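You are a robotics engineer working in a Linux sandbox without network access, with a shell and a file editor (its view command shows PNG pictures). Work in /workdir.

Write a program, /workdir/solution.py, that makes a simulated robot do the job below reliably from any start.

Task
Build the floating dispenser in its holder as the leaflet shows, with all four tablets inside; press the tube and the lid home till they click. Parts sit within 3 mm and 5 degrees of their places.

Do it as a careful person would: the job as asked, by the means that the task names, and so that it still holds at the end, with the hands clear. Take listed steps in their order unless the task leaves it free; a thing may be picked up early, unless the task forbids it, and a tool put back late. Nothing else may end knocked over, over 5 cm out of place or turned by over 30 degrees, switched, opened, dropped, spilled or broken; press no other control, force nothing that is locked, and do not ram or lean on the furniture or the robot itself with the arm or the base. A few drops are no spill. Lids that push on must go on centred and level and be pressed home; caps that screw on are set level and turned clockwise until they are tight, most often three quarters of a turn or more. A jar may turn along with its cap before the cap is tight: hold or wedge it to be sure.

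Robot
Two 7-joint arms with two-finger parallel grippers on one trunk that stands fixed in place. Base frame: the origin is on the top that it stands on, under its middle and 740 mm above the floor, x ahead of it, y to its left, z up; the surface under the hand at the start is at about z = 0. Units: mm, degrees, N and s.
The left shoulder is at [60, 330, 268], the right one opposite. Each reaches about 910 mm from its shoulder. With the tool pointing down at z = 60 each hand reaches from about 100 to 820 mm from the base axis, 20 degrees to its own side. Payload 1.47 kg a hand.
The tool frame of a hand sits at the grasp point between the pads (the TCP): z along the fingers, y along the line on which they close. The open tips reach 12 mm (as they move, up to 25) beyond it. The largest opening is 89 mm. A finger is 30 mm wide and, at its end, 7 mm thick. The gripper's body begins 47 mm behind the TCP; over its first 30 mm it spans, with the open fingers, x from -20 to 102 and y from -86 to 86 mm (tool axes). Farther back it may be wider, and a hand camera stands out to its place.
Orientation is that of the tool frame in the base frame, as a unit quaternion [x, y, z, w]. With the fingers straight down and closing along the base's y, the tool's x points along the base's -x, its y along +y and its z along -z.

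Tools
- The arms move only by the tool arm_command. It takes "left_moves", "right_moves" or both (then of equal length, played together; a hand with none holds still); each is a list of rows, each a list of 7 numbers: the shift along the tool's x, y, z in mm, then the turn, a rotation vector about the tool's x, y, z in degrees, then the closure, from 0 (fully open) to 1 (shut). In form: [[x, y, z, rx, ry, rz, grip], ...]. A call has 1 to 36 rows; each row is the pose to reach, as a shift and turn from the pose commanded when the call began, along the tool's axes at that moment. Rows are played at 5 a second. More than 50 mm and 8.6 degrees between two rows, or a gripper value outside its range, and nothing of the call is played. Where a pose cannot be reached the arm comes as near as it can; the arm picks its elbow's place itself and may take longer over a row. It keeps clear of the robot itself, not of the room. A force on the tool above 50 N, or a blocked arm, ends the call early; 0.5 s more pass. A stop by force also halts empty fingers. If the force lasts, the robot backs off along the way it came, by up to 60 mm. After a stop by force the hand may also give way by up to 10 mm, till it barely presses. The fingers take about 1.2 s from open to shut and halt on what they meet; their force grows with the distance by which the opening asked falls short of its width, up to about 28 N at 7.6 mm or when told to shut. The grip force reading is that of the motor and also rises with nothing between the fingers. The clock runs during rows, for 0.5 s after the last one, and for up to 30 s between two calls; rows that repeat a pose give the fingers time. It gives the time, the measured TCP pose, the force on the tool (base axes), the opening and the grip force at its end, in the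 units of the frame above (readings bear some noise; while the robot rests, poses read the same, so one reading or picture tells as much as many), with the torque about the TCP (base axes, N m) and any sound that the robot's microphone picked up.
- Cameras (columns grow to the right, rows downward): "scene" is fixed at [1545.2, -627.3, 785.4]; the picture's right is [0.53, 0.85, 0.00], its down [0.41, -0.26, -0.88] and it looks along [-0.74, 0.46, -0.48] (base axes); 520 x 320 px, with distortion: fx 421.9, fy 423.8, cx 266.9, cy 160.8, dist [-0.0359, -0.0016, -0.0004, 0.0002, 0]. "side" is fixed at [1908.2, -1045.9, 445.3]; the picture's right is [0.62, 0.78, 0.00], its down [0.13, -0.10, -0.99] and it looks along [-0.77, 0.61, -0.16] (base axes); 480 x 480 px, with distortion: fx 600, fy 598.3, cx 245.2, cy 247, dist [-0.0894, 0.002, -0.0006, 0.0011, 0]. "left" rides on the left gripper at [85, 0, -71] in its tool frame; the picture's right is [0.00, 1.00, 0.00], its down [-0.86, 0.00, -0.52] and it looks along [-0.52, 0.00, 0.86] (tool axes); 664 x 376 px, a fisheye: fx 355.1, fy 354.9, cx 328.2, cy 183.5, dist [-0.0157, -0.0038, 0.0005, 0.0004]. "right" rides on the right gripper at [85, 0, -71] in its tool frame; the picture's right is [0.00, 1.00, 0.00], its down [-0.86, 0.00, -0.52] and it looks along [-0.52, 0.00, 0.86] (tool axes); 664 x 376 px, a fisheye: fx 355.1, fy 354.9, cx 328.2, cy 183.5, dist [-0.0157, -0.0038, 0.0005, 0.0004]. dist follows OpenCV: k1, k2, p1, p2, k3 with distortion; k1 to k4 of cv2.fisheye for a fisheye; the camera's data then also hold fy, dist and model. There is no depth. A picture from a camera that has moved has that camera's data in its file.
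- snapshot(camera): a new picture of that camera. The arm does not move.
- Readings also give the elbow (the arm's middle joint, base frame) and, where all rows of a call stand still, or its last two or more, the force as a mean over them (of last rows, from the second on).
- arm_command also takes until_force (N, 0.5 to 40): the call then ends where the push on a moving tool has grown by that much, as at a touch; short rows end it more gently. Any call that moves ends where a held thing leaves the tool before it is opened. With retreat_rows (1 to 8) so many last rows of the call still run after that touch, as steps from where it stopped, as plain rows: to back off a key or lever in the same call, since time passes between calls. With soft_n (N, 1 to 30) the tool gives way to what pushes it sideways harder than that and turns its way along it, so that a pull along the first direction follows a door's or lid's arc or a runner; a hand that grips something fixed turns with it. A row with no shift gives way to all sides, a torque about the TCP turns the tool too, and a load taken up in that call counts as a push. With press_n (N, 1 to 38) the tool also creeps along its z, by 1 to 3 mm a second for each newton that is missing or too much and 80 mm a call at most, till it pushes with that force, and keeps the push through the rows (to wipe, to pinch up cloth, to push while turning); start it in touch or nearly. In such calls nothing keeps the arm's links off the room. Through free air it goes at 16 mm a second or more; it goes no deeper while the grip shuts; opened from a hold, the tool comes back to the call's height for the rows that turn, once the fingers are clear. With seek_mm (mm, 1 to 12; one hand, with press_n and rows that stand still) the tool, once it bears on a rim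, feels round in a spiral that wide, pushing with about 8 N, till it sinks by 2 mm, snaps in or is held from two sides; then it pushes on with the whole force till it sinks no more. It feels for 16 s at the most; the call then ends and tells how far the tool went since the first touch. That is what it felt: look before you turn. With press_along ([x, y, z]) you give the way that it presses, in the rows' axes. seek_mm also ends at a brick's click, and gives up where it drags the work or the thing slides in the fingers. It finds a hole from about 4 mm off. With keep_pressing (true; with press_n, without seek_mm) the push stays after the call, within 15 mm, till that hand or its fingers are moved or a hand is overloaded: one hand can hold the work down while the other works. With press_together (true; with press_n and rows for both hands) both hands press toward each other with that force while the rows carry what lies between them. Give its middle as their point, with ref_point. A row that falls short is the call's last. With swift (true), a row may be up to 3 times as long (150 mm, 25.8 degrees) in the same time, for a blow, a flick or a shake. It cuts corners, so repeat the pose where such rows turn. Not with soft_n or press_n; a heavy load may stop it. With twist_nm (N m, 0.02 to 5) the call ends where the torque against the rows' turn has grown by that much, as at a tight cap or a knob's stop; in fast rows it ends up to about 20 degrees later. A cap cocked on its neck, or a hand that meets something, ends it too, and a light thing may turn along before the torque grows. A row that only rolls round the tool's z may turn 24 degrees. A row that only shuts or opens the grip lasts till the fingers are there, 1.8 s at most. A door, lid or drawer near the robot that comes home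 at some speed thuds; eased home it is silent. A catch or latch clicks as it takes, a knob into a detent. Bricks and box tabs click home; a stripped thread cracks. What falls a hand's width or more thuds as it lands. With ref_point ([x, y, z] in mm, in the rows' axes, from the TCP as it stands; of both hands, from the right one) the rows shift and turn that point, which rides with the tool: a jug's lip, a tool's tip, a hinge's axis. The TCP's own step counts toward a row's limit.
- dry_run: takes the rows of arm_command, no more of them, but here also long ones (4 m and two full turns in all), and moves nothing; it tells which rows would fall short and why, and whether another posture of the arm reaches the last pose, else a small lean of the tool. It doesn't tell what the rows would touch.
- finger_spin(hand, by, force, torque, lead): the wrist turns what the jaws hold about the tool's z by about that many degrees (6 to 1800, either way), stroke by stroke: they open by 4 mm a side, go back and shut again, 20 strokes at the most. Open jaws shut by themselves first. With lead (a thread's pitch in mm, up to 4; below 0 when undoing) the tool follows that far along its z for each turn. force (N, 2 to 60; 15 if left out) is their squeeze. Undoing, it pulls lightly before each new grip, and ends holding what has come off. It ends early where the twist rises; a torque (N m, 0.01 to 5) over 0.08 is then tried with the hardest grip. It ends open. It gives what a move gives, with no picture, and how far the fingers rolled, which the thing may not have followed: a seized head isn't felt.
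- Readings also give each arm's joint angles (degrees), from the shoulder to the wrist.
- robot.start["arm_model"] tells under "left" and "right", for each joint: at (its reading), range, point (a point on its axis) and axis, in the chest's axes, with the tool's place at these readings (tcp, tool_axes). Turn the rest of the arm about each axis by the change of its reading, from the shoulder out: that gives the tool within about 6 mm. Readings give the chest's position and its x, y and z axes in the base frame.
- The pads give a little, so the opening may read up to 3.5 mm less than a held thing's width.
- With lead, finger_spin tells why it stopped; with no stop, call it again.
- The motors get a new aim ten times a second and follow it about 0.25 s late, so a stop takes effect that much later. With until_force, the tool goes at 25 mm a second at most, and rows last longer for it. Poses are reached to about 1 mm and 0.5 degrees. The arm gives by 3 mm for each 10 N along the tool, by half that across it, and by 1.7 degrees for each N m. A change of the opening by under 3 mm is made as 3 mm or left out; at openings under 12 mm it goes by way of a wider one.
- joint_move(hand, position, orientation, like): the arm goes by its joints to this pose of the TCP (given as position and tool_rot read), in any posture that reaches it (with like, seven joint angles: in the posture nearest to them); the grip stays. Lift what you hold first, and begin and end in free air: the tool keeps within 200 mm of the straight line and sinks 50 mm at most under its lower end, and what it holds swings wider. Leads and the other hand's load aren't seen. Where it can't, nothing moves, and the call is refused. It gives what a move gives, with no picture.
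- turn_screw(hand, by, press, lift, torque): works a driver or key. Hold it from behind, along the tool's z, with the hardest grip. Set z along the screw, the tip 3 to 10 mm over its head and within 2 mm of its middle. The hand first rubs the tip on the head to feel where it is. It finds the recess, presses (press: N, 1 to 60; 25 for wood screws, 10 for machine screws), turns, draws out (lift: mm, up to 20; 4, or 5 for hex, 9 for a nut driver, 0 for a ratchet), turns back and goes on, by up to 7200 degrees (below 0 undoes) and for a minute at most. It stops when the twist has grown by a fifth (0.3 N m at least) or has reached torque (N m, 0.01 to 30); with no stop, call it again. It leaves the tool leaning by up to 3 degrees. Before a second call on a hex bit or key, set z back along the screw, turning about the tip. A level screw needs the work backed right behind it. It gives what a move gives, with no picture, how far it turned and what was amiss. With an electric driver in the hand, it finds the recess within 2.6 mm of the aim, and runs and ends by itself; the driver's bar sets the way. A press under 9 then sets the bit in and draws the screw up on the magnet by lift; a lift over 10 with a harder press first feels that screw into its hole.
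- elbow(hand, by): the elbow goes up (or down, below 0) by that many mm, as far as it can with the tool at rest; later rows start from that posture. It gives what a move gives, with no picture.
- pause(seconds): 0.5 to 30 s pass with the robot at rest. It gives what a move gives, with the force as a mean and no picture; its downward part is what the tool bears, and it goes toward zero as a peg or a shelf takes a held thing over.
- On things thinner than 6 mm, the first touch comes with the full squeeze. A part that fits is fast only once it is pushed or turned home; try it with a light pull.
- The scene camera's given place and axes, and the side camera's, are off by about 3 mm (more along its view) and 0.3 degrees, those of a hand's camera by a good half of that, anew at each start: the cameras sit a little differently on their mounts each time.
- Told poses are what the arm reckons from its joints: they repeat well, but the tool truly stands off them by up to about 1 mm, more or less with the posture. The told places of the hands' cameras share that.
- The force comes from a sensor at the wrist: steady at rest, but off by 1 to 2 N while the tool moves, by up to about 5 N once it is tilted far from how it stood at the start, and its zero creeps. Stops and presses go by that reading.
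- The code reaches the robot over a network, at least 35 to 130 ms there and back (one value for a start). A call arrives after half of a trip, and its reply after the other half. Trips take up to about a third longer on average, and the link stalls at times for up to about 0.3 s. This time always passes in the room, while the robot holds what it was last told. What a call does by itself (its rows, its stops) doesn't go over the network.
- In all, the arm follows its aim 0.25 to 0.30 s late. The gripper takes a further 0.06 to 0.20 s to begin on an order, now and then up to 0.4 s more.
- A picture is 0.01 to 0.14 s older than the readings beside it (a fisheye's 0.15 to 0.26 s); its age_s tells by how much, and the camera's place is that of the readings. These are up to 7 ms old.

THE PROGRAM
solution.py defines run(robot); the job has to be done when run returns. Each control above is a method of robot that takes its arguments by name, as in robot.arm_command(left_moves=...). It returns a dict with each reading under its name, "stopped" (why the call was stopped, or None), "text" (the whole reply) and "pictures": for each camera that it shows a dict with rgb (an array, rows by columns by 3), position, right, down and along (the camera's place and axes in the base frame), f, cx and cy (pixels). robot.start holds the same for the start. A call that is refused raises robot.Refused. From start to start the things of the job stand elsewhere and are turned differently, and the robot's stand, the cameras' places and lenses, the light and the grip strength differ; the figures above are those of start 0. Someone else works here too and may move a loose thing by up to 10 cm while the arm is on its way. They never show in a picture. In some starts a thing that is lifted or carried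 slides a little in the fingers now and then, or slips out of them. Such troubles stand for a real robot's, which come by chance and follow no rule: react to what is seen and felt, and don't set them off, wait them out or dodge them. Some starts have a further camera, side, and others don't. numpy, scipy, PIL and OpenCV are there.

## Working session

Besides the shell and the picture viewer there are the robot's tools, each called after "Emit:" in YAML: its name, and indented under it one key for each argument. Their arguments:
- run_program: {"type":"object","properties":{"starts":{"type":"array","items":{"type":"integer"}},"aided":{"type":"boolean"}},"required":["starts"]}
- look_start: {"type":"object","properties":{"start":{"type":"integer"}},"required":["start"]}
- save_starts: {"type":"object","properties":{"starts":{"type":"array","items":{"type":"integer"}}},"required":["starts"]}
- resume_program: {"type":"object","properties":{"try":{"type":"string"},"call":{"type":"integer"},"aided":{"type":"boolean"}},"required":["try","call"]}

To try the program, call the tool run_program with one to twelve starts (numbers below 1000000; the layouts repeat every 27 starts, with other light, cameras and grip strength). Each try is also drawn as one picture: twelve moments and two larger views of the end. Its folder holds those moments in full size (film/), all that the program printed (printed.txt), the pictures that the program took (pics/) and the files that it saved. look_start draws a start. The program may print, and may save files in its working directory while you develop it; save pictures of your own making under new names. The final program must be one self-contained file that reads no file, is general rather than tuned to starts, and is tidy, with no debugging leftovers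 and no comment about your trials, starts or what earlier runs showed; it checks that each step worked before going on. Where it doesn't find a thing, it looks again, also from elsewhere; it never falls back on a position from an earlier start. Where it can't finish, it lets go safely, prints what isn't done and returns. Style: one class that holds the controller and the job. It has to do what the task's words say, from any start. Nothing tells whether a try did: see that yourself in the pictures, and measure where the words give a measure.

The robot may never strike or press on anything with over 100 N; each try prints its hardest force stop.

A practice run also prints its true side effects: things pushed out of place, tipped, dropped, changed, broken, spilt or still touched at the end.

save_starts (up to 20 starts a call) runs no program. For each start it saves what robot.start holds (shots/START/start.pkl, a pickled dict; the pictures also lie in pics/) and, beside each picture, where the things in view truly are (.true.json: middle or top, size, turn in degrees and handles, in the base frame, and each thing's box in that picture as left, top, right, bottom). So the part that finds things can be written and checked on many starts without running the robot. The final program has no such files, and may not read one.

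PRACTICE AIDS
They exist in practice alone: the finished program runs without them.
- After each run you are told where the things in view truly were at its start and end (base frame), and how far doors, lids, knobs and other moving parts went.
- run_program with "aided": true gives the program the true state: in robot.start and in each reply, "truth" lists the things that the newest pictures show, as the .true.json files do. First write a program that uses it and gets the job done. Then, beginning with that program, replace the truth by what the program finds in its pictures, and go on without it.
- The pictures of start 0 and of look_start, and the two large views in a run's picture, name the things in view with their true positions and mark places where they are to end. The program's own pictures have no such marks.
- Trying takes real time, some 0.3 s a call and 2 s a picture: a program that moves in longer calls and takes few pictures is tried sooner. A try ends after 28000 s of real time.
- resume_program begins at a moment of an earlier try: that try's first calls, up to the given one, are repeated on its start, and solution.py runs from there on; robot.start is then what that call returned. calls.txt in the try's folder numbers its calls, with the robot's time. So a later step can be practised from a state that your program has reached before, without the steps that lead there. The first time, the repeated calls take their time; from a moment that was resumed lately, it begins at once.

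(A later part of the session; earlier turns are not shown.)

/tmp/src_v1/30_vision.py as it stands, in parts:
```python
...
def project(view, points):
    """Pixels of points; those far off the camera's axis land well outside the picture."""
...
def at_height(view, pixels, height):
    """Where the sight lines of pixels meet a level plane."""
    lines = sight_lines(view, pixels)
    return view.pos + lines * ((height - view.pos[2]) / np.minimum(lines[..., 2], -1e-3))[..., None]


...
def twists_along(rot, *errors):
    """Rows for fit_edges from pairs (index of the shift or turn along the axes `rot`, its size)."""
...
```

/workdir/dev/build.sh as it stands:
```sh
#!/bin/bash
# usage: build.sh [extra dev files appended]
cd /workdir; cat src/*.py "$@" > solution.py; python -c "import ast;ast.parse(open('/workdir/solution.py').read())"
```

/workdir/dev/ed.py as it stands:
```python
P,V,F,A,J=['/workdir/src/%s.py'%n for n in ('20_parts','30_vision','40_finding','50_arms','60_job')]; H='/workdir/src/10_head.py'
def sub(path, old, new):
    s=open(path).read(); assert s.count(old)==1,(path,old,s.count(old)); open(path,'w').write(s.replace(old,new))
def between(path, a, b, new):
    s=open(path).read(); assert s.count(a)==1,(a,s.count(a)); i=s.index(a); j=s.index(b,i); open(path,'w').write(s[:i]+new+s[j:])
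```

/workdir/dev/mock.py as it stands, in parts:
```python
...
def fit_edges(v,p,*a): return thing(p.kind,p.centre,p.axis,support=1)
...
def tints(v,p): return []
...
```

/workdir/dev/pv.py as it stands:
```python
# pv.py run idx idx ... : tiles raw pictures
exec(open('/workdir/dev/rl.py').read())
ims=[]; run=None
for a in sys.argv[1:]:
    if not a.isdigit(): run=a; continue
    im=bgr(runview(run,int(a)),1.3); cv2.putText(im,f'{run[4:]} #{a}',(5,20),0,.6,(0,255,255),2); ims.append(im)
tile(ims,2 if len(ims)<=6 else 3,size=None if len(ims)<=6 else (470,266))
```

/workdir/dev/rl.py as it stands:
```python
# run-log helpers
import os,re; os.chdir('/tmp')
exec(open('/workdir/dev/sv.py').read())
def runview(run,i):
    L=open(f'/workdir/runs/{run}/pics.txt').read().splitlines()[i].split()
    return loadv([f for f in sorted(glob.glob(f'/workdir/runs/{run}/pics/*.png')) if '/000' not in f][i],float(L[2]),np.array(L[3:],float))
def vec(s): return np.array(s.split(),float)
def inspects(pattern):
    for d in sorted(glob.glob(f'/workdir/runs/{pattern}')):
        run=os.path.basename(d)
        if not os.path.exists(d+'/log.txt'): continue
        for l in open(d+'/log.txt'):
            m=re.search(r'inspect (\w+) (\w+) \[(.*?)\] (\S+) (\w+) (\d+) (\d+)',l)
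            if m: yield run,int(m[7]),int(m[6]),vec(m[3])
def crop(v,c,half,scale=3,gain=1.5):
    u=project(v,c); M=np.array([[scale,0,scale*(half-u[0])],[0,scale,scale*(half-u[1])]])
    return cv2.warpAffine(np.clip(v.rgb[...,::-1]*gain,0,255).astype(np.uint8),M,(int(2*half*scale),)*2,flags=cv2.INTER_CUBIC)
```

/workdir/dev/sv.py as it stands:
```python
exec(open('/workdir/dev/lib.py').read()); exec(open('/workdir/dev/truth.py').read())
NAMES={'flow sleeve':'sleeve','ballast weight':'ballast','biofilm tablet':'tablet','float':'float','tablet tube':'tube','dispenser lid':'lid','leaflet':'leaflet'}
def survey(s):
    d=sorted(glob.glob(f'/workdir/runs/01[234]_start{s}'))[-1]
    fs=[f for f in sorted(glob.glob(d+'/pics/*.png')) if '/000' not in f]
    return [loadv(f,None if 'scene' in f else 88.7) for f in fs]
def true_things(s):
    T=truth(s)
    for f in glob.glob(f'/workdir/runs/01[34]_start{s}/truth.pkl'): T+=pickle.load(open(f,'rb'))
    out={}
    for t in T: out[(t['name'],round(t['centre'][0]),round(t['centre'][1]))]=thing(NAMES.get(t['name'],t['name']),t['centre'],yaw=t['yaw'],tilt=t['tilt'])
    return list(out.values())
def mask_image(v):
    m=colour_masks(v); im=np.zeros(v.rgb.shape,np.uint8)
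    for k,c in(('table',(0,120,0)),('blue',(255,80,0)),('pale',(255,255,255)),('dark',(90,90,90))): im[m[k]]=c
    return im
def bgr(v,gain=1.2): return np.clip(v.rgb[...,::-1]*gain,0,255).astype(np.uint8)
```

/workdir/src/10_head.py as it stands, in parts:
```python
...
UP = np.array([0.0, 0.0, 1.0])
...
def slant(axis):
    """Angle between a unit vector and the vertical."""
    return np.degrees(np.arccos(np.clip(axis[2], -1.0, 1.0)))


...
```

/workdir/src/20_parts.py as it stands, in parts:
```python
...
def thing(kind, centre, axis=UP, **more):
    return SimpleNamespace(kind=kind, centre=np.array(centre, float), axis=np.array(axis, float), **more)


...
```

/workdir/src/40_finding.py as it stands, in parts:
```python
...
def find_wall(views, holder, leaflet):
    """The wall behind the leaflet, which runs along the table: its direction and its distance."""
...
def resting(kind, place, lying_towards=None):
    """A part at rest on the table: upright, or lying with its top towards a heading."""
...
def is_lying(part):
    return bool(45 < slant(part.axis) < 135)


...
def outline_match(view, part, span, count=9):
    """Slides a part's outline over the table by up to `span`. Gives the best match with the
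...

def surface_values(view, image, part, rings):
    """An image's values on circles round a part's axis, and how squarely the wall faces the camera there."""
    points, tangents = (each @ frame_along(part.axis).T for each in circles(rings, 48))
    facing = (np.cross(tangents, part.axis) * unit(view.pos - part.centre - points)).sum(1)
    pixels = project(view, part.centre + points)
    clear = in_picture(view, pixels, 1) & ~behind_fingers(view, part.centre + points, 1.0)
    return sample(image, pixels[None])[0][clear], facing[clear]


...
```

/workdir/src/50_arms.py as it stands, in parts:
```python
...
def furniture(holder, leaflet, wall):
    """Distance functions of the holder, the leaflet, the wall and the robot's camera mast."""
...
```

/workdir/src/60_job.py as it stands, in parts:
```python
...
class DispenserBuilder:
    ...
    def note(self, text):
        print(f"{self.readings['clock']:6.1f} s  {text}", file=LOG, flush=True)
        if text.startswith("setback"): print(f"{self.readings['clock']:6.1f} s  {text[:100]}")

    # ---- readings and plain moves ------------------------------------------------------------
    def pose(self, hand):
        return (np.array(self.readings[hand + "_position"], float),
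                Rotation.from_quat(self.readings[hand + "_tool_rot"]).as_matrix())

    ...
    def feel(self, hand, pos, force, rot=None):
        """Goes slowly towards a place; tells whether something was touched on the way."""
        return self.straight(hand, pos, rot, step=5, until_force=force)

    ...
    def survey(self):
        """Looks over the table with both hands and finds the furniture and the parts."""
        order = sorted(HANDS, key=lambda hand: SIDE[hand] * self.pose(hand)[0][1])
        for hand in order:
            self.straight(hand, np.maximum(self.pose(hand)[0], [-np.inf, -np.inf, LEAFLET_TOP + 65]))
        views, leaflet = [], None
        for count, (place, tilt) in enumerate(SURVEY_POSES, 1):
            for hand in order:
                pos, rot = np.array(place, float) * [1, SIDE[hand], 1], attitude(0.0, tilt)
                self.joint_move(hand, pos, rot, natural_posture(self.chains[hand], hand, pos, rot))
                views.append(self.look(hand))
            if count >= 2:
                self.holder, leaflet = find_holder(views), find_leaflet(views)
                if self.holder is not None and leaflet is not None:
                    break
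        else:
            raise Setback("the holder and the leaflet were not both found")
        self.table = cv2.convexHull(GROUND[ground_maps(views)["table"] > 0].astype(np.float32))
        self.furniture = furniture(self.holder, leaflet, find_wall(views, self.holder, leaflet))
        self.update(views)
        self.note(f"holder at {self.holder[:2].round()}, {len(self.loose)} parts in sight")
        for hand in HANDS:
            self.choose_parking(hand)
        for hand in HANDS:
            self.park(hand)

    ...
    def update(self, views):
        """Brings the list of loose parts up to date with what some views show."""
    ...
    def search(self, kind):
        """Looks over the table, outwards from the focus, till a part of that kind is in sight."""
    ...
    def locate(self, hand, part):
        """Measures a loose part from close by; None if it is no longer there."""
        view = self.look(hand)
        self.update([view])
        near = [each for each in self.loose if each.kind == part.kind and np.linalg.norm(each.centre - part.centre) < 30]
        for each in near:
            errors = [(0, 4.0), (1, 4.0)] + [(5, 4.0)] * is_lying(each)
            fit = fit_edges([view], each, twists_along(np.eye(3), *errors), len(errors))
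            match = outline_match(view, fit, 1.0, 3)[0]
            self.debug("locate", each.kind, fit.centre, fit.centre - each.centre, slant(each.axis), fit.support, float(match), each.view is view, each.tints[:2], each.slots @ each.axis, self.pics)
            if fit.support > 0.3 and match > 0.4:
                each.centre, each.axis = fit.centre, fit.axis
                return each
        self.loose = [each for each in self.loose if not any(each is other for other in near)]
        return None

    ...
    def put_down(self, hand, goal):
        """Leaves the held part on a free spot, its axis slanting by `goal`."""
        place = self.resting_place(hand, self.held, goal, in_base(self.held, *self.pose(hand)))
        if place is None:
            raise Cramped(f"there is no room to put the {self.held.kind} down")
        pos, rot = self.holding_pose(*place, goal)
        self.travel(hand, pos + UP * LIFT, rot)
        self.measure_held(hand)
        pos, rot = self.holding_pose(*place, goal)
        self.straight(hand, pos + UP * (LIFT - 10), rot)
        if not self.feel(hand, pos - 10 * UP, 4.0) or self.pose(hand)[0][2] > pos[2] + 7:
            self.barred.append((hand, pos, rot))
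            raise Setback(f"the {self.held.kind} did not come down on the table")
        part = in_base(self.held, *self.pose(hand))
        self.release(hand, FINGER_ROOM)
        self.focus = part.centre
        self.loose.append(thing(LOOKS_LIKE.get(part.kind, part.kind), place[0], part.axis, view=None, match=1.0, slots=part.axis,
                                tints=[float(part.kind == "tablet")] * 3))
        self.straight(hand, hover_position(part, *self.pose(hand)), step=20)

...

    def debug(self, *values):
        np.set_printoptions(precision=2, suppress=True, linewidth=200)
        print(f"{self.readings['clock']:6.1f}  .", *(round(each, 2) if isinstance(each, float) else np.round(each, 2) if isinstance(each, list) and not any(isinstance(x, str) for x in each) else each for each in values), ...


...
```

```bash
cd /workdir && cat > /tmp/e2.py <<'EOF'
exec(open('/workdir/dev/ed.py').read())
sub(J,'''        if text.startswith("setback"): print(f"{self.readings['clock']:6.1f} s  {text[:100]}")
''','''        if text.startswith("setback"): print(f"{self.readings['clock']:6.1f} s  {text[:100]}"); self.dump()
''')
sub(J,'''    def debug(self, *values):''','''    def dump(self):
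        import pickle
        strip = lambda parts: [SimpleNamespace(**{**vars(each), "view": None}) for each in parts]
        state = {k: v for k, v in vars(self).items() if k not in ("robot", "furniture", "readings", "loose")}
        state.update(loose=strip(self.loose), readings={k: v for k, v in self.readings.items() if k != "pictures"})
        pickle.dump(state, open(f"state{self.readings['clock']:.0f}.pkl", "wb"))

    def debug(self, *values):''')
sub(J,'''        self.furniture = furniture(self.holder, leaflet, find_wall(views, self.holder, leaflet))
''','''        self.furniture = furniture(self.holder, leaflet, find_wall(views, self.holder, leaflet))
        self.debug_room = (leaflet, find_wall(views, self.holder, leaflet))
''')
sub(J,'''        if not self.feel(hand, pos - 10 * UP, 4.0) or self.pose(hand)[0][2] > pos[2] + 7:
''','''        touched = self.feel(hand, pos - 10 * UP, 4.0)
        self.debug("put", self.held.kind, touched, self.pose(hand)[0] - pos, goal)
        if not touched or self.pose(hand)[0][2] > pos[2] + 7:
''')
between(J,'''        for each in near:
            errors =''','''        self.loose = [each for each in self.loose if not any(each is other for other in near)]''','''        for each in near:
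            fit = fit_at_rest(view, each)
            match = outline_match(view, fit, 1.0, 3)[0]
            self.debug("locate", each.kind, fit.centre, fit.centre - each.centre, slant(each.axis), slant(fit.axis), fit.support, float(match), each.view is view, each.tints[:2], each.slots @ each.axis, self.pics)
            if fit.support > 0.3 and match + fit.support > 0.9:
                each.centre, each.axis = fit.centre, fit.axis
                return each
''')
EOF
python /tmp/e2.py; grep -h " locate " runs/02[012]*/log.txt runs/01[89]*/log.txt | sed -E 's/.*locate (\w+) \[[^]]*\] \[[^]]*\] /\1 /' | awk '{print $1,$2,$3,$4}' | sort -k1,1 -k3,3n | awk '{k=$1" "($2>45?"lying":"up"); n[k]++; if(n[k]<=7) s[k]=s[k]" "$3"/"$4} END{for(k in s) print k,n[k],s[k]}'
```

```text
tube lying 36  0.42/0.35 0.6/0.61 0.65/0.62 0.66/0.71 0.67/0.92 0.67/0.94 0.68/0.85
lid up 19  0.46/0.95 0.5/0.94 0.52/0.83 0.53/0.87 0.54/0.86 0.54/0.87 0.54/0.87
tube up 16  0.56/0.96 0.61/0.96 0.64/0.96 0.65/0.96 0.66/0.9 0.66/0.96 0.68/0.81
tablet up 108  0.15/0.38 0.32/0.84 0.33/0.93 0.35/0.58 0.35/0.93 0.35/0.94 0.36/0.9
float up 17  0.6/0.95 0.62/0.95 0.68/0.91 0.68/0.92 0.69/0.94 0.69/0.94 0.72/0.86
sleeve up 33  0.16/-0.04 0.52/0.79 0.59/0.69 0.64/0.63 0.72/0.72 0.73/0.54 0.73/0.61
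tablet lying 16  0.6/0.65 0.64/0.81 0.75/0.88 0.76/0.29 0.76/0.86 0.76/0.87 0.77/0.85
```

```bash
cd /workdir && cat > /tmp/e3.py <<'EOF'
exec(open('/workdir/dev/ed.py').read())
sub(F,'''def surface_values(''','''def fit_at_rest(view, part):
    """Fits a loose part to its edges. Where few of them are found, it may rest in another way."""
    def fit(guess):
        errors = [(0, 4.0), (1, 4.0)] + [(5, 4.0)] * is_lying(guess)
        return fit_edges([view], guess, twists_along(np.eye(3), *errors), len(errors))

    best = fit(part)
    if best.support > 0.5 or part.kind == "float":
        return best
    guesses = [resting(part.kind, [0, 0], each) for each in ([None] if is_lying(part) else range(0, 180, 15))]
    place = at_height(view, project(view, part.centre), guesses[0].centre[2])
    other = max((fit(thing(part.kind, place, guess.axis)) for guess in guesses), key=lambda each: each.support)
    return other if other.support > max(best.support + 0.2, 0.6) else best


def surface_values(''')
EOF
python /tmp/e3.py; bash dev/build.sh; cat > dev/v4.py <<'EOF'
exec(open('/workdir/dev/rl.py').read())
for d in sorted(glob.glob('/workdir/runs/02[012]_*')):
    run=os.path.basename(d)
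    for l in open(d+'/log.txt'):
        m=re.search(r'locate (\w+) \[(.*?)\] \[(.*?)\] (\S+) (\S+) (\S+) .* (\d+)$',l)
        if m and float(m[5])<0.5 and float(m[4])<45:
            v=runview(run,int(m[7])); p=thing(m[1],vec(m[2])-vec(m[3])); t=time.time(); f=fit_at_rest(v,p)
            gs=[resting(p.kind,[0,0],e) for e in range(0,180,15)]; pl=at_height(v,project(v,p.centre),gs[0].centre[2])
            o=max(fit_edges([v],thing(p.kind,pl,g.axis),twists_along(np.eye(3),(0,4),(1,4),(5,4)),3).support for g in gs)
            print(run,m[7],m[1],m[5],'->',round(slant(f.axis)),round(f.support,2),'other',round(o,2),f'{time.time()-t:.1f}s')
EOF
python dev/v4.py
```

```text
022_start108 22 tablet 0.45 -> 0 0.44 other 0.37 1.1s
022_start111 14 tablet 0.41 -> 0 0.42 other 0.42 1.1s
022_start112 11 sleeve 0.16 -> 0 0.16 other 0.28 1.1s
022_start112 20 tablet 0.35 -> 0 0.34 other 0.4 1.2s
022_start112 21 tablet 0.35 -> 0 0.36 other 0.26 1.1s
022_start112 24 tablet 0.46 -> 0 0.45 other 0.37 1.2s
022_start114 14 tablet 0.36 -> 0 0.37 other 0.32 1.1s
022_start114 100 tablet 0.32 -> 90 0.78 other 0.78 1.0s
022_start114 105 tablet 0.15 -> 90 0.75 other 0.75 1.1s
022_start115 14 tablet 0.47 -> 0 0.47 other 0.44 1.3s
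022_start116 14 tablet 0.36 -> 0 0.36 other 0.39 1.1s
022_start117 14 tablet 0.43 -> 0 0.43 other 0.35 1.1s
022_start118 15 tablet 0.41 -> 0 0.42 other 0.4 1.1s
022_start118 56 lid 0.46 -> 0 0.47 other 0.27 0.7s
022_start120 14 tablet 0.42 -> 0 0.41 other 0.47 1.1s
022_start121 18 tablet 0.35 -> 0 0.35 other 0.33 1.0s
022_start122 18 tablet 0.38 -> 0 0.39 other 0.37 1.1s
```

Emit:
run_program:
  starts: [123,124,125,126,127,128,129,130,131,132,133,134]

```text
start 123: the program ran to its end; ended at 469 s after 318 calls; force stops 0; side effects: none; picture: runs/023_start123/film.png
truly, at the start (base frame, mm): flow sleeve middle [263.0, 210.0, 29.0], turned -22.0 degrees; ballast weight middle [145.0, -123.0, 7.0], turned -67.0 degrees; biofilm tablet middle [383.0, -180.0, 8.0], turned -98.0 degrees; biofilm tablet middle [324.0, 94.0, 8.0], turned 16.0 degrees; biofilm tablet middle [379.0, -315.0, 8.0], turned -155.0 degrees; biofilm tablet middle [290.0, -286.0, 8.0], turned -59.0 degrees; float middle [511.0, 277.0, 19.0], turned -70.0 degrees; tablet tube middle [402.0, 22.0, 27.0], turned 96.0 degrees; dispenser lid middle [139.0, -211.0, 9.0], turned -162.0 degrees; leaflet middle [656.0, -89.0, 133.0], turned -87.0 degrees
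truly, at the end (base frame, mm): flow sleeve middle [331.0, -50.0, 41.0], turned -42.0 degrees; ballast weight middle [331.0, -50.0, 23.0], turned -27.0 degrees; biofilm tablet middle [330.0, -50.0, 42.0], turned -66.0 degrees; biofilm tablet middle [332.0, -51.0, 74.0], turned -11.0 degrees; biofilm tablet middle [330.0, -51.0, 58.0], turned -126.0 degrees; biofilm tablet middle [330.0, -49.0, 90.0], turned -22.0 degrees; float middle [331.0, -50.0, 123.0], turned -115.0 degrees; tablet tube middle [331.0, -50.0, 93.0], turned 175.0 degrees; dispenser lid middle [331.0, -50.0, 151.0], turned -162.0 degrees
 202.2 s  setback: the fingers closed to 0.0 mm, which is no tablet
 205.7 s  setback: the tablet is not where or as it was seen
Done: the dispenser is built.

start 124: the program ran to its end; ended at 419 s after 226 calls; force stops 0; side effects: none; picture: runs/023_start124/film.png
truly, at the start (base frame, mm): flow sleeve middle [688.0, 121.0, 29.0], turned 178.0 degrees; ballast weight middle [813.0, 43.0, 7.0], turned 165.0 degrees; biofilm tablet middle [336.0, 194.0, 8.0], turned -20.0 degrees; biofilm tablet middle [350.0, -1.0, 8.0], turned 18.0 degrees; biofilm tablet middle [487.0, 77.0, 8.0], turned 127.0 degrees; biofilm tablet middle [482.0, 195.0, 8.0], turned 159.0 degrees; float middle [730.0, -156.0, 19.0], turned -119.0 degrees; tablet tube middle [691.0, 21.0, 27.0], turned -166.0 degrees; dispenser lid middle [437.0, -114.0, 9.0], turned 157.0 degrees; leaflet middle [493.0, -384.0, 133.0], turned -174.0 degrees
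truly, at the end (base frame, mm): flow sleeve middle [550.0, -29.0, 41.0], turned 166.0 degrees; ballast weight middle [813.0, 43.0, 7.0], turned 165.0 degrees; biofilm tablet middle [336.0, 194.0, 8.0], turned -20.0 degrees; biofilm tablet middle [350.0, -1.0, 8.0], turned 18.0 degrees; biofilm tablet middle [487.0, 77.0, 8.0], turned 127.0 degrees; biofilm tablet middle [482.0, 195.0, 8.0], turned 159.0 degrees; float middle [730.0, -156.0, 19.0], turned -119.0 degrees; tablet tube middle [691.0, 21.0, 27.0], turned -166.0 degrees; dispenser lid middle [437.0, -114.0, 9.0], turned 157.0 degrees; leaflet middle [493.0, -384.0, 133.0], turned -174.0 degrees
  80.1 s  setback: the sleeve slipped out of the fingers
 122.7 s  setback: the ballast is not where or as it was seen
 147.3 s  setback: the ballast is not where or as it was seen
 173.1 s  setback: the ballast is not where or as it was seen
 198.5 s  setback: the ballast is not where or as it was seen
 224.2 s  setback: the ballast is not where or as it was seen
 249.8 s  setback: the ballast is not where or as it was seen
 277.7 s  setback: the ballast is not where or as it was seen
 303.4 s  setback: the ballast is not where or as it was seen
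 330.8 s  setback: the ballast is not where or as it was seen
 356.9 s  setback: the ballast is not where or as it was seen
 409.5 s  setback: the ballast is not where or as it was seen
Stopped: the ballast is not where or as it was seen.
Not done: the ballast is not in; the tube is not in; the tablet is not in; the tablet is not in; the tablet is not in; the tablet is not in; the float is not in; the lid is not in.

start 125: the program ran to its end; ended at 335 s after 244 calls; force stops 0; side effects: none; picture: runs/023_start125/film.png
truly, at the start (base frame, mm): flow sleeve middle [629.0, -6.0, 29.0], turned -115.0 degrees; ballast weight middle [493.0, -167.0, 7.0], turned 121.0 degrees; biofilm tablet middle [686.0, -188.0, 8.0], turned -55.0 degrees; biofilm tablet middle [436.0, -80.0, 8.0], turned -7.0 degrees; biofilm tablet middle [549.0, 14.0, 8.0], turned -81.0 degrees; biofilm tablet middle [547.0, 95.0, 8.0], turned 24.0 degrees; float middle [176.0, 24.0, 19.0], turned -22.0 degrees; tablet tube middle [352.0, 142.0, 27.0], turned 56.0 degrees; dispenser lid middle [485.0, 191.0, 9.0], turned -75.0 degrees; leaflet middle [506.0, 366.0, 133.0], turned 7.0 degrees
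truly, at the end (base frame, mm): flow sleeve middle [451.0, 30.0, 41.0], turned -98.0 degrees; ballast weight middle [450.0, 30.0, 23.0], turned 146.0 degrees; biofilm tablet middle [451.0, 30.0, 90.0], turned -28.0 degrees; biofilm tablet middle [450.0, 30.0, 42.0], turned -5.0 degrees; biofilm tablet middle [452.0, 31.0, 58.0], turned -75.0 degrees; biofilm tablet middle [452.0, 31.0, 74.0], turned 9.0 degrees; float middle [450.0, 31.0, 123.0], turned -49.0 degrees; tablet tube middle [451.0, 30.0, 93.0], turned -83.0 degrees; dispenser lid middle [451.0, 30.0, 151.0], turned -89.0 degrees; leaflet middle [506.0, 366.0, 133.0], turned 7.0 degrees
  53.4 s  setback: the sleeve is not where or as it was seen
Done: the dispenser is built.

start 126: the program ran to its end; ended at 492 s after 322 calls; force stops 0; side effects: none; picture: runs/023_start126/film.png
truly, at the start (base frame, mm): flow sleeve middle [438.0, -186.0, 29.0], turned 1.0 degrees; ballast weight middle [163.0, -179.0, 7.0], turned 27.0 degrees; biofilm tablet middle [370.0, -128.0, 8.0], turned -63.0 degrees; biofilm tablet middle [276.0, -285.0, 8.0], turned -168.0 degrees; biofilm tablet middle [307.0, -219.0, 8.0], turned 152.0 degrees; biofilm tablet middle [363.0, -332.0, 8.0], turned 180.0 degrees; float middle [321.0, 205.0, 19.0], turned 31.0 degrees; tablet tube middle [122.0, -49.0, 27.0], turned -129.0 degrees; dispenser lid middle [357.0, -12.0, 9.0], turned 77.0 degrees; leaflet middle [593.0, -149.0, 133.0], turned -90.0 degrees
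truly, at the end (base frame, mm): flow sleeve middle [281.0, -100.0, 41.0], turned 28.0 degrees; ballast weight middle [281.0, -101.0, 23.0], turned 86.0 degrees; biofilm tablet middle [282.0, -101.0, 42.0], turned -61.0 degrees; biofilm tablet middle [281.0, -101.0, 90.0], turned -83.0 degrees; biofilm tablet middle [280.0, -99.0, 58.0], turned 167.0 degrees; biofilm tablet middle [280.0, -100.0, 74.0], turned -139.0 degrees; float middle [281.0, -99.0, 123.0], turned -13.0 degrees; tablet tube middle [281.0, -100.0, 93.0], turned -130.0 degrees; dispenser lid middle [281.0, -100.0, 151.0], turned 58.0 degrees
 143.1 s  setback: the ballast is not where or as it was seen
 401.6 s  setback: the lid slipped out of the fingers
Done: the dispenser is built.

start 127: the program ran to its end; ended at 354 s after 251 calls; force stops 0; side effects: none; picture: runs/023_start127/film.png
truly, at the start (base frame, mm): flow sleeve middle [602.0, -115.0, 29.0], turned -101.0 degrees; ballast weight middle [368.0, -92.0, 7.0], turned -141.0 degrees; biofilm tablet middle [478.0, 173.0, 8.0], turned 157.0 degrees; biofilm tablet middle [666.0, -37.0, 8.0], turned -145.0 degrees; biofilm tablet middle [726.0, -180.0, 8.0], turned -49.0 degrees; biofilm tablet middle [602.0, -44.0, 8.0], turned 178.0 degrees; float middle [202.0, -63.0, 19.0], turned 35.0 degrees; tablet tube middle [283.0, 110.0, 27.0], turned 85.0 degrees; dispenser lid middle [603.0, 160.0, 9.0], turned -90.0 degrees; leaflet middle [789.0, 316.0, 133.0], turned -1.0 degrees
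truly, at the end (base frame, mm): flow sleeve middle [550.0, 29.0, 41.0], turned -91.0 degrees; ballast weight middle [550.0, 29.0, 23.0], turned -150.0 degrees; biofilm tablet middle [550.0, 30.0, 42.0], turned 127.0 degrees; biofilm tablet middle [551.0, 29.0, 74.0], turned -138.0 degrees; biofilm tablet middle [549.0, 29.0, 58.0], turned -29.0 degrees; biofilm tablet middle [551.0, 29.0, 90.0], turned -170.0 degrees; float middle [551.0, 29.0, 123.0], turned 10.0 degrees; tablet tube middle [550.0, 29.0, 93.0], turned 156.0 degrees; dispenser lid middle [550.0, 29.0, 151.0], turned -99.0 degrees
Done: the dispenser is built.

start 128: the program ran to its end; ended at 395 s after 264 calls; force stops 0; side effects: none; picture: runs/023_start128/film.png
truly, at the start (base frame, mm): flow sleeve middle [720.0, 122.0, 29.0], turned -130.0 degrees; ballast weight middle [624.0, -202.0, 7.0], turned 125.0 degrees; biofilm tablet middle [435.0, -203.0, 8.0], turned -99.0 degrees; biofilm tablet middle [313.0, -36.0, 8.0], turned -7.0 degrees; biofilm tablet middle [205.0, 34.0, 8.0], turned 73.0 degrees; biofilm tablet middle [212.0, 190.0, 8.0], turned -82.0 degrees; float middle [674.0, -63.0, 19.0], turned 116.0 degrees; tablet tube middle [505.0, 199.0, 27.0], turned 154.0 degrees; dispenser lid middle [297.0, -133.0, 9.0], turned -131.0 degrees; leaflet middle [475.0, -354.0, 133.0], turned 180.0 degrees
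truly, at the end (base frame, mm): flow sleeve middle [450.0, -30.0, 41.0], turned -154.0 degrees; ballast weight middle [450.0, -30.0, 23.0], turned 154.0 degrees; biofilm tablet middle [451.0, -31.0, 74.0], turned -76.0 degrees; biofilm tablet middle [450.0, -29.0, 42.0], turned 0.0 degrees; biofilm tablet middle [451.0, -29.0, 58.0], turned 95.0 degrees; biofilm tablet middle [451.0, -31.0, 90.0], turned -126.0 degrees; float middle [451.0, -30.0, 123.0], turned 126.0 degrees; tablet tube middle [450.0, -30.0, 93.0], turned 31.0 degrees; dispenser lid middle [450.0, -30.0, 151.0], turned -142.0 degrees; leaflet middle [475.0, -354.0, 133.0], turned 180.0 degrees
 156.9 s  setback: the tube did not come down on the table
Done: the dispenser is built.

start 129: the program ran to its end; ended at 413 s after 275 calls; force stops 0; side effects: none; picture: runs/023_start129/film.png
truly, at the start (base frame, mm): flow sleeve middle [255.0, 309.0, 29.0], turned 168.0 degrees; ballast weight middle [464.0, 62.0, 7.0], turned -160.0 degrees; biofilm tablet middle [447.0, -52.0, 8.0], turned 35.0 degrees; biofilm tablet middle [159.0, -43.0, 8.0], turned 28.0 degrees; biofilm tablet middle [472.0, -236.0, 8.0], turned -105.0 degrees; biofilm tablet middle [309.0, -138.0, 8.0], turned -59.0 degrees; float middle [470.0, 305.0, 19.0], turned 138.0 degrees; tablet tube middle [175.0, -218.0, 27.0], turned -141.0 degrees; dispenser lid middle [395.0, -173.0, 9.0], turned -176.0 degrees; leaflet middle [669.0, -172.0, 133.0], turned -85.0 degrees
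truly, at the end (base frame, mm): flow sleeve middle [330.0, -51.0, 41.0], turned 138.0 degrees; ballast weight middle [329.0, -51.0, 23.0], turned -156.0 degrees; biofilm tablet middle [331.0, -50.0, 42.0], turned 43.0 degrees; biofilm tablet middle [331.0, -51.0, 90.0], turned 42.0 degrees; biofilm tablet middle [332.0, -51.0, 58.0], turned -64.0 degrees; biofilm tablet middle [330.0, -50.0, 74.0], turned -42.0 degrees; float middle [330.0, -51.0, 123.0], turned 83.0 degrees; tablet tube middle [330.0, -51.0, 93.0], turned 160.0 degrees; dispenser lid middle [330.0, -51.0, 151.0], turned 180.0 degrees
Done: the dispenser is built.

start 130: the program ran to its end; ended at 363 s after 249 calls; force stops 0; side effects: none; picture: runs/023_start130/film.png
truly, at the start (base frame, mm): flow sleeve middle [504.0, -298.0, 29.0], turned 120.0 degrees; ballast weight middle [272.0, -200.0, 7.0], turned 133.0 degrees; biofilm tablet middle [334.0, -71.0, 8.0], turned -115.0 degrees; biofilm tablet middle [482.0, -57.0, 8.0], turned -74.0 degrees; biofilm tablet middle [548.0, -157.0, 8.0], turned 165.0 degrees; biofilm tablet middle [642.0, -244.0, 8.0], turned -32.0 degrees; float middle [191.0, 208.0, 19.0], turned 11.0 degrees; tablet tube middle [192.0, -78.0, 27.0], turned 59.0 degrees; dispenser lid middle [462.0, -440.0, 9.0], turned 1.0 degrees; leaflet middle [682.0, 12.0, 133.0], turned -55.0 degrees
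truly, at the end (base frame, mm): flow sleeve middle [411.0, -156.0, 41.0], turned 139.0 degrees; ballast weight middle [410.0, -155.0, 23.0], turned 141.0 degrees; biofilm tablet middle [409.0, -156.0, 58.0], turned -118.0 degrees; biofilm tablet middle [412.0, -155.0, 42.0], turned -91.0 degrees; biofilm tablet middle [410.0, -157.0, 74.0], turned 147.0 degrees; biofilm tablet middle [410.0, -155.0, 90.0], turned -28.0 degrees; float middle [410.0, -156.0, 123.0], turned -35.0 degrees; tablet tube middle [411.0, -156.0, 93.0], turned 60.0 degrees; dispenser lid middle [411.0, -156.0, 151.0], turned 36.0 degrees
Done: the dispenser is built.

start 131: the program ran to its end; ended at 454 s after 307 calls; force stops 0; side effects: none; picture: runs/023_start131/film.png
truly, at the start (base frame, mm): flow sleeve middle [165.0, 233.0, 29.0], turned 49.0 degrees; ballast weight middle [371.0, 218.0, 7.0], turned -26.0 degrees; biofilm tablet middle [232.0, 16.0, 8.0], turned -107.0 degrees; biofilm tablet middle [300.0, -269.0, 8.0], turned 22.0 degrees; biofilm tablet middle [244.0, 150.0, 8.0], turned -152.0 degrees; biofilm tablet middle [366.0, -199.0, 8.0], turned 47.0 degrees; float middle [437.0, 383.0, 19.0], turned -152.0 degrees; tablet tube middle [259.0, 359.0, 27.0], turned -70.0 degrees; dispenser lid middle [464.0, -211.0, 9.0], turned 30.0 degrees; leaflet middle [688.0, -66.0, 133.0], turned -86.0 degrees
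truly, at the end (base frame, mm): flow sleeve middle [330.0, 50.0, 41.0], turned 31.0 degrees; ballast weight middle [330.0, 50.0, 23.0], turned -24.0 degrees; biofilm tablet middle [331.0, 49.0, 42.0], turned -91.0 degrees; biofilm tablet middle [331.0, 49.0, 74.0], turned 52.0 degrees; biofilm tablet middle [330.0, 50.0, 90.0], turned -180.0 degrees; biofilm tablet middle [330.0, 51.0, 58.0], turned 60.0 degrees; float middle [331.0, 50.0, 123.0], turned 148.0 degrees; tablet tube middle [330.0, 50.0, 93.0], turned -151.0 degrees; dispenser lid middle [330.0, 50.0, 151.0], turned 30.0 degrees
  99.0 s  setback: the sleeve slipped out of the fingers
 109.9 s  setback: the sleeve is not seen in its place
Done: the dispenser is built.

start 132: the program ran to its end; ended at 382 s after 271 calls; force stops 0; side effects: none; picture: runs/023_start132/film.png
truly, at the start (base frame, mm): flow sleeve middle [146.0, 19.0, 29.0], turned 10.0 degrees; ballast weight middle [248.0, 233.0, 7.0], turned 151.0 degrees; biofilm tablet middle [353.0, 60.0, 8.0], turned -127.0 degrees; biofilm tablet middle [510.0, -236.0, 8.0], turned 97.0 degrees; biofilm tablet middle [443.0, -44.0, 8.0], turned -164.0 degrees; biofilm tablet middle [399.0, -337.0, 8.0], turned 62.0 degrees; float middle [403.0, 262.0, 19.0], turned 72.0 degrees; tablet tube middle [447.0, 83.0, 27.0], turned -84.0 degrees; dispenser lid middle [167.0, -152.0, 9.0], turned 38.0 degrees; leaflet middle [679.0, -129.0, 133.0], turned -97.0 degrees
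truly, at the end (base frame, mm): flow sleeve middle [331.0, -99.0, 41.0], turned -24.0 degrees; ballast weight middle [330.0, -98.0, 23.0], turned 129.0 degrees; biofilm tablet middle [331.0, -100.0, 42.0], turned -141.0 degrees; biofilm tablet middle [329.0, -98.0, 74.0], turned 124.0 degrees; biofilm tablet middle [330.0, -99.0, 58.0], turned -151.0 degrees; biofilm tablet middle [330.0, -99.0, 90.0], turned 103.0 degrees; float middle [330.0, -99.0, 123.0], turned 47.0 degrees; tablet tube middle [331.0, -99.0, 93.0], turned -78.0 degrees; dispenser lid middle [331.0, -99.0, 151.0], turned 33.0 degrees
Done: the dispenser is built.

start 133: the program ran to its end; ended at 469 s after 300 calls; force stops 0; side effects: none; picture: runs/023_start133/film.png
truly, at the start (base frame, mm): flow sleeve middle [247.0, 3.0, 29.0], turned 146.0 degrees; ballast weight middle [260.0, 114.0, 7.0], turned -6.0 degrees; biofilm tablet middle [362.0, 4.0, 8.0], turned 10.0 degrees; biofilm tablet middle [163.0, -205.0, 8.0], turned -24.0 degrees; biofilm tablet middle [480.0, -106.0, 8.0], turned -88.0 degrees; biofilm tablet middle [349.0, -348.0, 8.0], turned 29.0 degrees; float middle [455.0, 164.0, 19.0], turned -78.0 degrees; tablet tube middle [443.0, -195.0, 27.0], turned 30.0 degrees; dispenser lid middle [224.0, -373.0, 9.0], turned -133.0 degrees; leaflet middle [686.0, -237.0, 133.0], turned -85.0 degrees
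truly, at the end (base frame, mm): flow sleeve middle [331.0, -150.0, 41.0], turned 122.0 degrees; biofilm tablet middle [331.0, -150.0, 42.0], turned -3.0 degrees; biofilm tablet middle [332.0, -150.0, 90.0], turned -60.0 degrees; biofilm tablet middle [330.0, -150.0, 58.0], turned -79.0 degrees; biofilm tablet middle [332.0, -149.0, 74.0], turned 68.0 degrees; float middle [331.0, -150.0, 123.0], turned -120.0 degrees; tablet tube middle [331.0, -150.0, 93.0], turned 122.0 degrees; dispenser lid middle [331.0, -150.0, 151.0], turned -82.0 degrees
Done: the dispenser is built.

start 134: the program ran to its end; ended at 473 s after 306 calls; force stops 0; side effects: none; picture: runs/023_start134/film.png
truly, at the start (base frame, mm): flow sleeve middle [265.0, -71.0, 29.0], turned -95.0 degrees; ballast weight middle [233.0, 142.0, 7.0], turned -70.0 degrees; biofilm tablet middle [68.0, 128.0, 8.0], turned -41.0 degrees; biofilm tablet middle [324.0, 160.0, 8.0], turned 47.0 degrees; biofilm tablet middle [433.0, 149.0, 8.0], turned -26.0 degrees; biofilm tablet middle [193.0, -213.0, 8.0], turned 104.0 degrees; float middle [531.0, 292.0, 19.0], turned 131.0 degrees; tablet tube middle [146.0, -50.0, 27.0], turned -46.0 degrees; dispenser lid middle [420.0, 34.0, 9.0], turned -138.0 degrees; leaflet middle [601.0, -83.0, 133.0], turned -85.0 degrees
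truly, at the end (base frame, mm): flow sleeve middle [281.0, 50.0, 41.0], turned -84.0 degrees; ballast weight middle [281.0, 51.0, 23.0], turned -83.0 degrees; biofilm tablet middle [282.0, 49.0, 74.0], turned -94.0 degrees; biofilm tablet middle [280.0, 49.0, 58.0], turned 31.0 degrees; biofilm tablet middle [282.0, 49.0, 42.0], turned -30.0 degrees; biofilm tablet middle [280.0, 50.0, 90.0], turned 135.0 degrees; float middle [281.0, 49.0, 123.0], turned 105.0 degrees; tablet tube middle [281.0, 50.0, 93.0], turned -22.0 degrees; dispenser lid middle [281.0, 50.0, 151.0], turned -148.0 degrees
 397.4 s  setback: the float slipped out of the fingers
Done: the dispenser is built.
```

```bash
cd /workdir && sed -n 1,26p runs/023_start124/log.txt | cut -c1-200; echo; grep -B6 -A6 "did not come down" runs/023_start128/log.txt | cut -c1-200; echo; grep -B4 -A10 "slipped" runs/023_start131/log.txt | cut -c1-200; python dev/pv.py 023_start124 $(grep " locate tablet" runs/023_start124/log.txt | head -4 | awk '{print $NF}')
```

```text
   7.7 s  holder at [545. -35.], 9 parts in sight
  38.3  . calibrated left [549.81 -29.74  -0.08] [ 0.93  0.36  3.39 -0.02 -0.13 -0.05] 3
  59.9  . calibrated right [550.72 -30.24  -0.12] [ 2.56  0.46 -1.04 -0.01 -0.1  -0.03] 3
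  71.3  . locate sleeve [687.38 120.01  29.  ] [-0.02 -0.22  0.  ] 0.0 0.0 0.78 0.94 True [] 0.0 10
  77.5  . grip sleeve 51.2 27.1 [ 0.12  0.09 -0.01]
  78.7  . held sleeve [-0.29  0.5  28.77] [-0.06  0.5  -0.53] -0.4 0.79 51.2 11
  80.1  . slip stopped in row 4 (left hand): the held thing left the tool; the commanded pose is now the measured one [590.3 152.3 121.7] 38.4
  80.1 s  setback: the sleeve slipped out of the fingers
  86.4  . locate sleeve [635.76 116.4   29.  ] [-0.   0.1  0. ] 0.0 0.0 0.72 0.91 True [] 0.0 13
  92.9  . grip sleeve 51.2 27.0 [-0.46  0.1  -0.41]
  94.3  . held sleeve [ 0.96  0.4  28.81] [ 0.58  0.4  -0.09] -0.3 0.73 51.2 14
  97.4  . held sleeve [ 1.11  0.23 28.41] [ 0.15 -0.17 -0.4 ] -0.42 0.77 51.2 15
 104.2  . down sleeve [0.1  0.11 0.7 ] [-0.1 -0.3  0.9] True
 108.8  . inspect left sleeve [549.66 -29.82  41.  ] 0.67 sleeve 1 16 True
 108.8 s  the sleeve is in
 113.1  . locate tablet [809.44  43.83   8.  ] [-0.61 -2.82  0.  ] 0.0 0.0 0.4 0.92 True [0.21 0.2 ] 0.0 17
 122.7  . locate tablet [812.19  42.92   8.  ] [-1.05  0.25  0.  ] 0.0 0.0 0.18 0.91 True [0.05 0.21] 0.0 18
 122.7 s  setback: the ballast is not where or as it was seen
 137.6  . locate tablet [810.03  43.57   8.  ] [-0.43 -2.44  0.  ] 0.0 0.0 0.38 0.93 True [0.2  0.14] 0.0 20
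 147.3  . locate tablet [811.1   41.61   8.  ] [-1.69 -0.4   0.  ] 0.0 0.0 0.22 0.83 True [0.06 0.2 ] 0.0 21
 147.3 s  setback: the ballast is not where or as it was seen
 163.5  . locate tablet [809.49  44.33   8.  ] [-0.58 -2.55  0.  ] 0.0 0.0 0.37 0.92 True [0.2  0.14] 0.0 23
 173.1  . locate tablet [811.73  43.18   8.  ] [-0.96  0.62  0.  ] 0.0 0.0 0.17 0.87 True [0.05 0.2 ] 0.0 24
 173.1 s  setback: the ballast is not where or as it was seen
 188.9  . locate tablet [809.64  44.28   8.  ] [-0.97 -2.45  0.  ] 0.0 0.0 0.35 0.92 True [0.21 0.14] 0.0 26
 198.5  . locate tablet [812.02  42.14   8.  ] [-1.15 -0.12  0.  ] 0.0 0.0 0.27 0.89 True [0.06 0.21] 0.0 27

 130.4  . locate tube [505.64 199.72  27.3 ] [-0.79  0.1   0.  ] 85.0 85.0 0.7 0.95 True [] 0.21 19
 135.8  . locate tube [506.57 197.98  27.3 ] [ 0.92 -1.74  0.  ] 85.0 85.0 0.69 0.94 False [] 0.21 20
 142.5  . grip tube 44.4 27.1 [-0.44 -0.44 -0.82]
 143.9  . held tube [-24.81   0.34  26.58] [ 2.82  0.34 -1.77] -53.26 0.84 44.4 21
 152.3  . held tube [-25.66  -0.09  23.1 ] [-0.86 -0.43 -3.48] -56.72 0.61 44.4 22
 156.9  . put tube True [0.57 0.01 7.07] 0.0
 156.9 s  setback: the tube did not come down on the table
 163.6  . held tube [-27.06   0.1   22.41] [-1.39  0.19 -0.7 ] -57.99 0.62 44.4 23
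 168.0  . put tube True [0.67 0.48 6.78] 0.0
 175.2  . inspect left sleeve [449.63 -30.26  41.  ] 0.7 ballast 2 24 True
 178.9  . locate tube [469.07 245.1   62.5 ] [ 0.16 -0.23  0.  ] 0.0 0.0 0.7 0.93 True [0. 0.] 1.0 25
 185.9  . grip tube 44.4 27.6 [-0.37  0.5   0.31]
 187.5  . held tube [-0.38  0.01 36.84] [-0.4   0.01 -0.36] -0.19 0.71 44.4 26

  90.2  . locate sleeve [474.36 199.36  29.  ] [-0.64 -0.64  0.  ] 0.17 0.17 0.79 0.59 False [0. 0.] 1.0 14
  96.1  . grip sleeve 51.6 27.1 [ 0.2  -0.23 -0.04]
  97.3  . held sleeve [ 0.72  0.37 29.87] [1.18 0.37 0.58] -0.13 0.57 51.6 15
  99.0  . slip stopped in row 5 (right hand): the held thing left the tool; the commanded pose is now the measured one [349.1  74.6 121.2] 18.0
  99.0 s  setback: the sleeve slipped out of the fingers
 102.4  . inspect right sleeve [333.13  48.59  41.  ] 0.28 sleeve 1 16 False
 106.6  . inspect right sleeve [332.93  49.43  41.  ] 0.3 sleeve 1 17 False
 109.9  . inspect right sleeve [332.71  48.81  41.  ] 0.27 sleeve 1 18 False
 109.9 s  setback: the sleeve is not seen in its place
 122.0  . calibrated right [329.03  50.15   0.18] [ 0.27  0.79 -0.45 -0.07 -0.01 -0.01] 3
 124.2  . locate sleeve [431.03 142.76  29.  ] [ 0.75 -1.73  0.  ] 0.0 0.0 0.71 0.62 False [] 0.0 23
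 130.4  . grip sleeve 51.6 26.9 [ 0.07 -0.16 -0.41]
 131.8  . held sleeve [ 0.22 -0.24 27.38] [ 0.21 -0.24 -1.52] -0.02 0.67 51.6 24
 133.5  . held sleeve [-0.16 -0.37 27.89] [-0.38 -0.14  0.51] 0.29 0.55 51.6 25
 133.5  . held sleeve [-0.16 -0.37 27.88] [-0.37 -0.13  0.5 ] 0.29 0.54 51.6 25
```

```bash
cd /workdir && cat > dev/v5.py <<'EOF'
exec(open('/workdir/dev/rl.py').read())
for d in sorted(glob.glob('/workdir/runs/02[23]_*')):
    run=os.path.basename(d)
    for l in open(d+'/log.txt'):
        m=re.search(r'locate (tablet) \[(.*?)\] \[(.*?)\] (\S+) .*(True|False) \[(.*?)\] .* (\d+)$',l)
        if m and float(m[4])<45 and vec(m[6]).mean()<0.33 and int(m[7])<30:
            v=runview(run,int(m[7])); c=vec(m[2])-vec(m[3]); tw=twists_along(np.eye(3),(0,4),(1,4))
            a=fit_edges([v],resting('tablet',c),tw,2); b=fit_edges([v],resting('ballast',c),tw,2)
            print(run,m[7],round(a.support,2),round(b.support,2),a.centre[:2].round(1),b.centre[:2].round(1))
EOF
python dev/v5.py
```

```text
022_start108 22 0.44 0.83 [335.2 -99. ] [333.  -97.2]
022_start111 14 0.42 0.81 [286.8 165. ] [284.9 162.9]
022_start112 20 0.34 0.94 [216.6 304.9] [213.9 306.3]
022_start112 21 0.36 0.74 [216.9 303.5] [214.8 305.6]
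022_start112 24 0.45 0.83 [446.6 177.4] [449.1 176.3]
022_start114 14 0.37 0.83 [242.2 -61.9] [239.5 -60.8]
022_start115 14 0.47 0.75 [288.6 -81.6] [286.3 -80.2]
022_start116 14 0.36 0.92 [207.3 129.4] [205.4 127.3]
022_start116 16 0.53 0.84 [279.2 142.3] [279.7 139.5]
022_start117 14 0.43 0.84 [342.3 -96. ] [339.8 -94.7]
022_start118 15 0.42 0.86 [103.8  86.8] [103.   84.1]
022_start120 14 0.41 0.88 [234.5 -71.8] [233.5 -69.2]
022_start121 18 0.35 0.81 [387.6 -30.8] [385.1 -29.8]
022_start122 18 0.39 0.9 [230.6 -35. ] [227.8 -35.4]
023_start123 15 0.41 0.9 [ 146.4 -125.2] [ 145.1 -122.8]
023_start124 17 0.39 0.74 [809.5  43.8] [812.4  41.6]
023_start124 18 0.17 0.74 [812.3  43. ] [812.7  42.6]
023_start124 20 0.38 0.6 [810.   43.5] [813.   41.5]
023_start124 21 0.24 0.77 [811.2  41.7] [812.1  41.9]
023_start124 23 0.38 0.67 [809.5  44.4] [812.6  42.4]
023_start124 24 0.17 0.75 [811.8  43.3] [812.1  42.5]
023_start124 26 0.34 0.6 [809.7  44.3] [812.9  42.2]
023_start124 27 0.28 0.76 [812.   42.1] [812.7  42.4]
023_start124 29 0.44 0.68 [810.3  44.7] [813.5  42.9]
023_start125 15 0.47 0.84 [ 495.3 -166.4] [ 492.3 -166.4]
023_start126 14 0.44 0.91 [ 165.3 -176.4] [ 162.2 -178.2]
023_start126 15 0.42 0.73 [ 165.8 -179.4] [ 161.9 -179.4]
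023_start126 19 0.29 0.76 [ 398.4 -246.9] [ 399.7 -249.7]
023_start126 21 0.36 0.79 [ 399.7 -246.6] [ 399.9 -249.6]
023_start127 14 0.47 0.92 [371.4 -93.1] [368.7 -91.6]
023_start128 15 0.41 0.89 [ 627.6 -203.5] [ 625.3 -202.1]
023_start129 18 0.44 0.92 [465.1  59.3] [463.4  61.5]
023_start130 15 0.45 0.82 [ 274.4 -201.3] [ 271.7 -200.8]
023_start131 27 0.39 0.77 [374.2 215.7] [372.4 218.1]
023_start132 14 0.4 0.75 [251.7 231.4] [249.9 232.3]
023_start132 15 0.45 0.83 [251.5 230.1] [249.1 231.6]
023_start133 14 0.44 0.83 [263.4 111.6] [261.  113.1]
023_start134 14 0.37 0.9 [232.4 145.7] [232.2 143.1]
```

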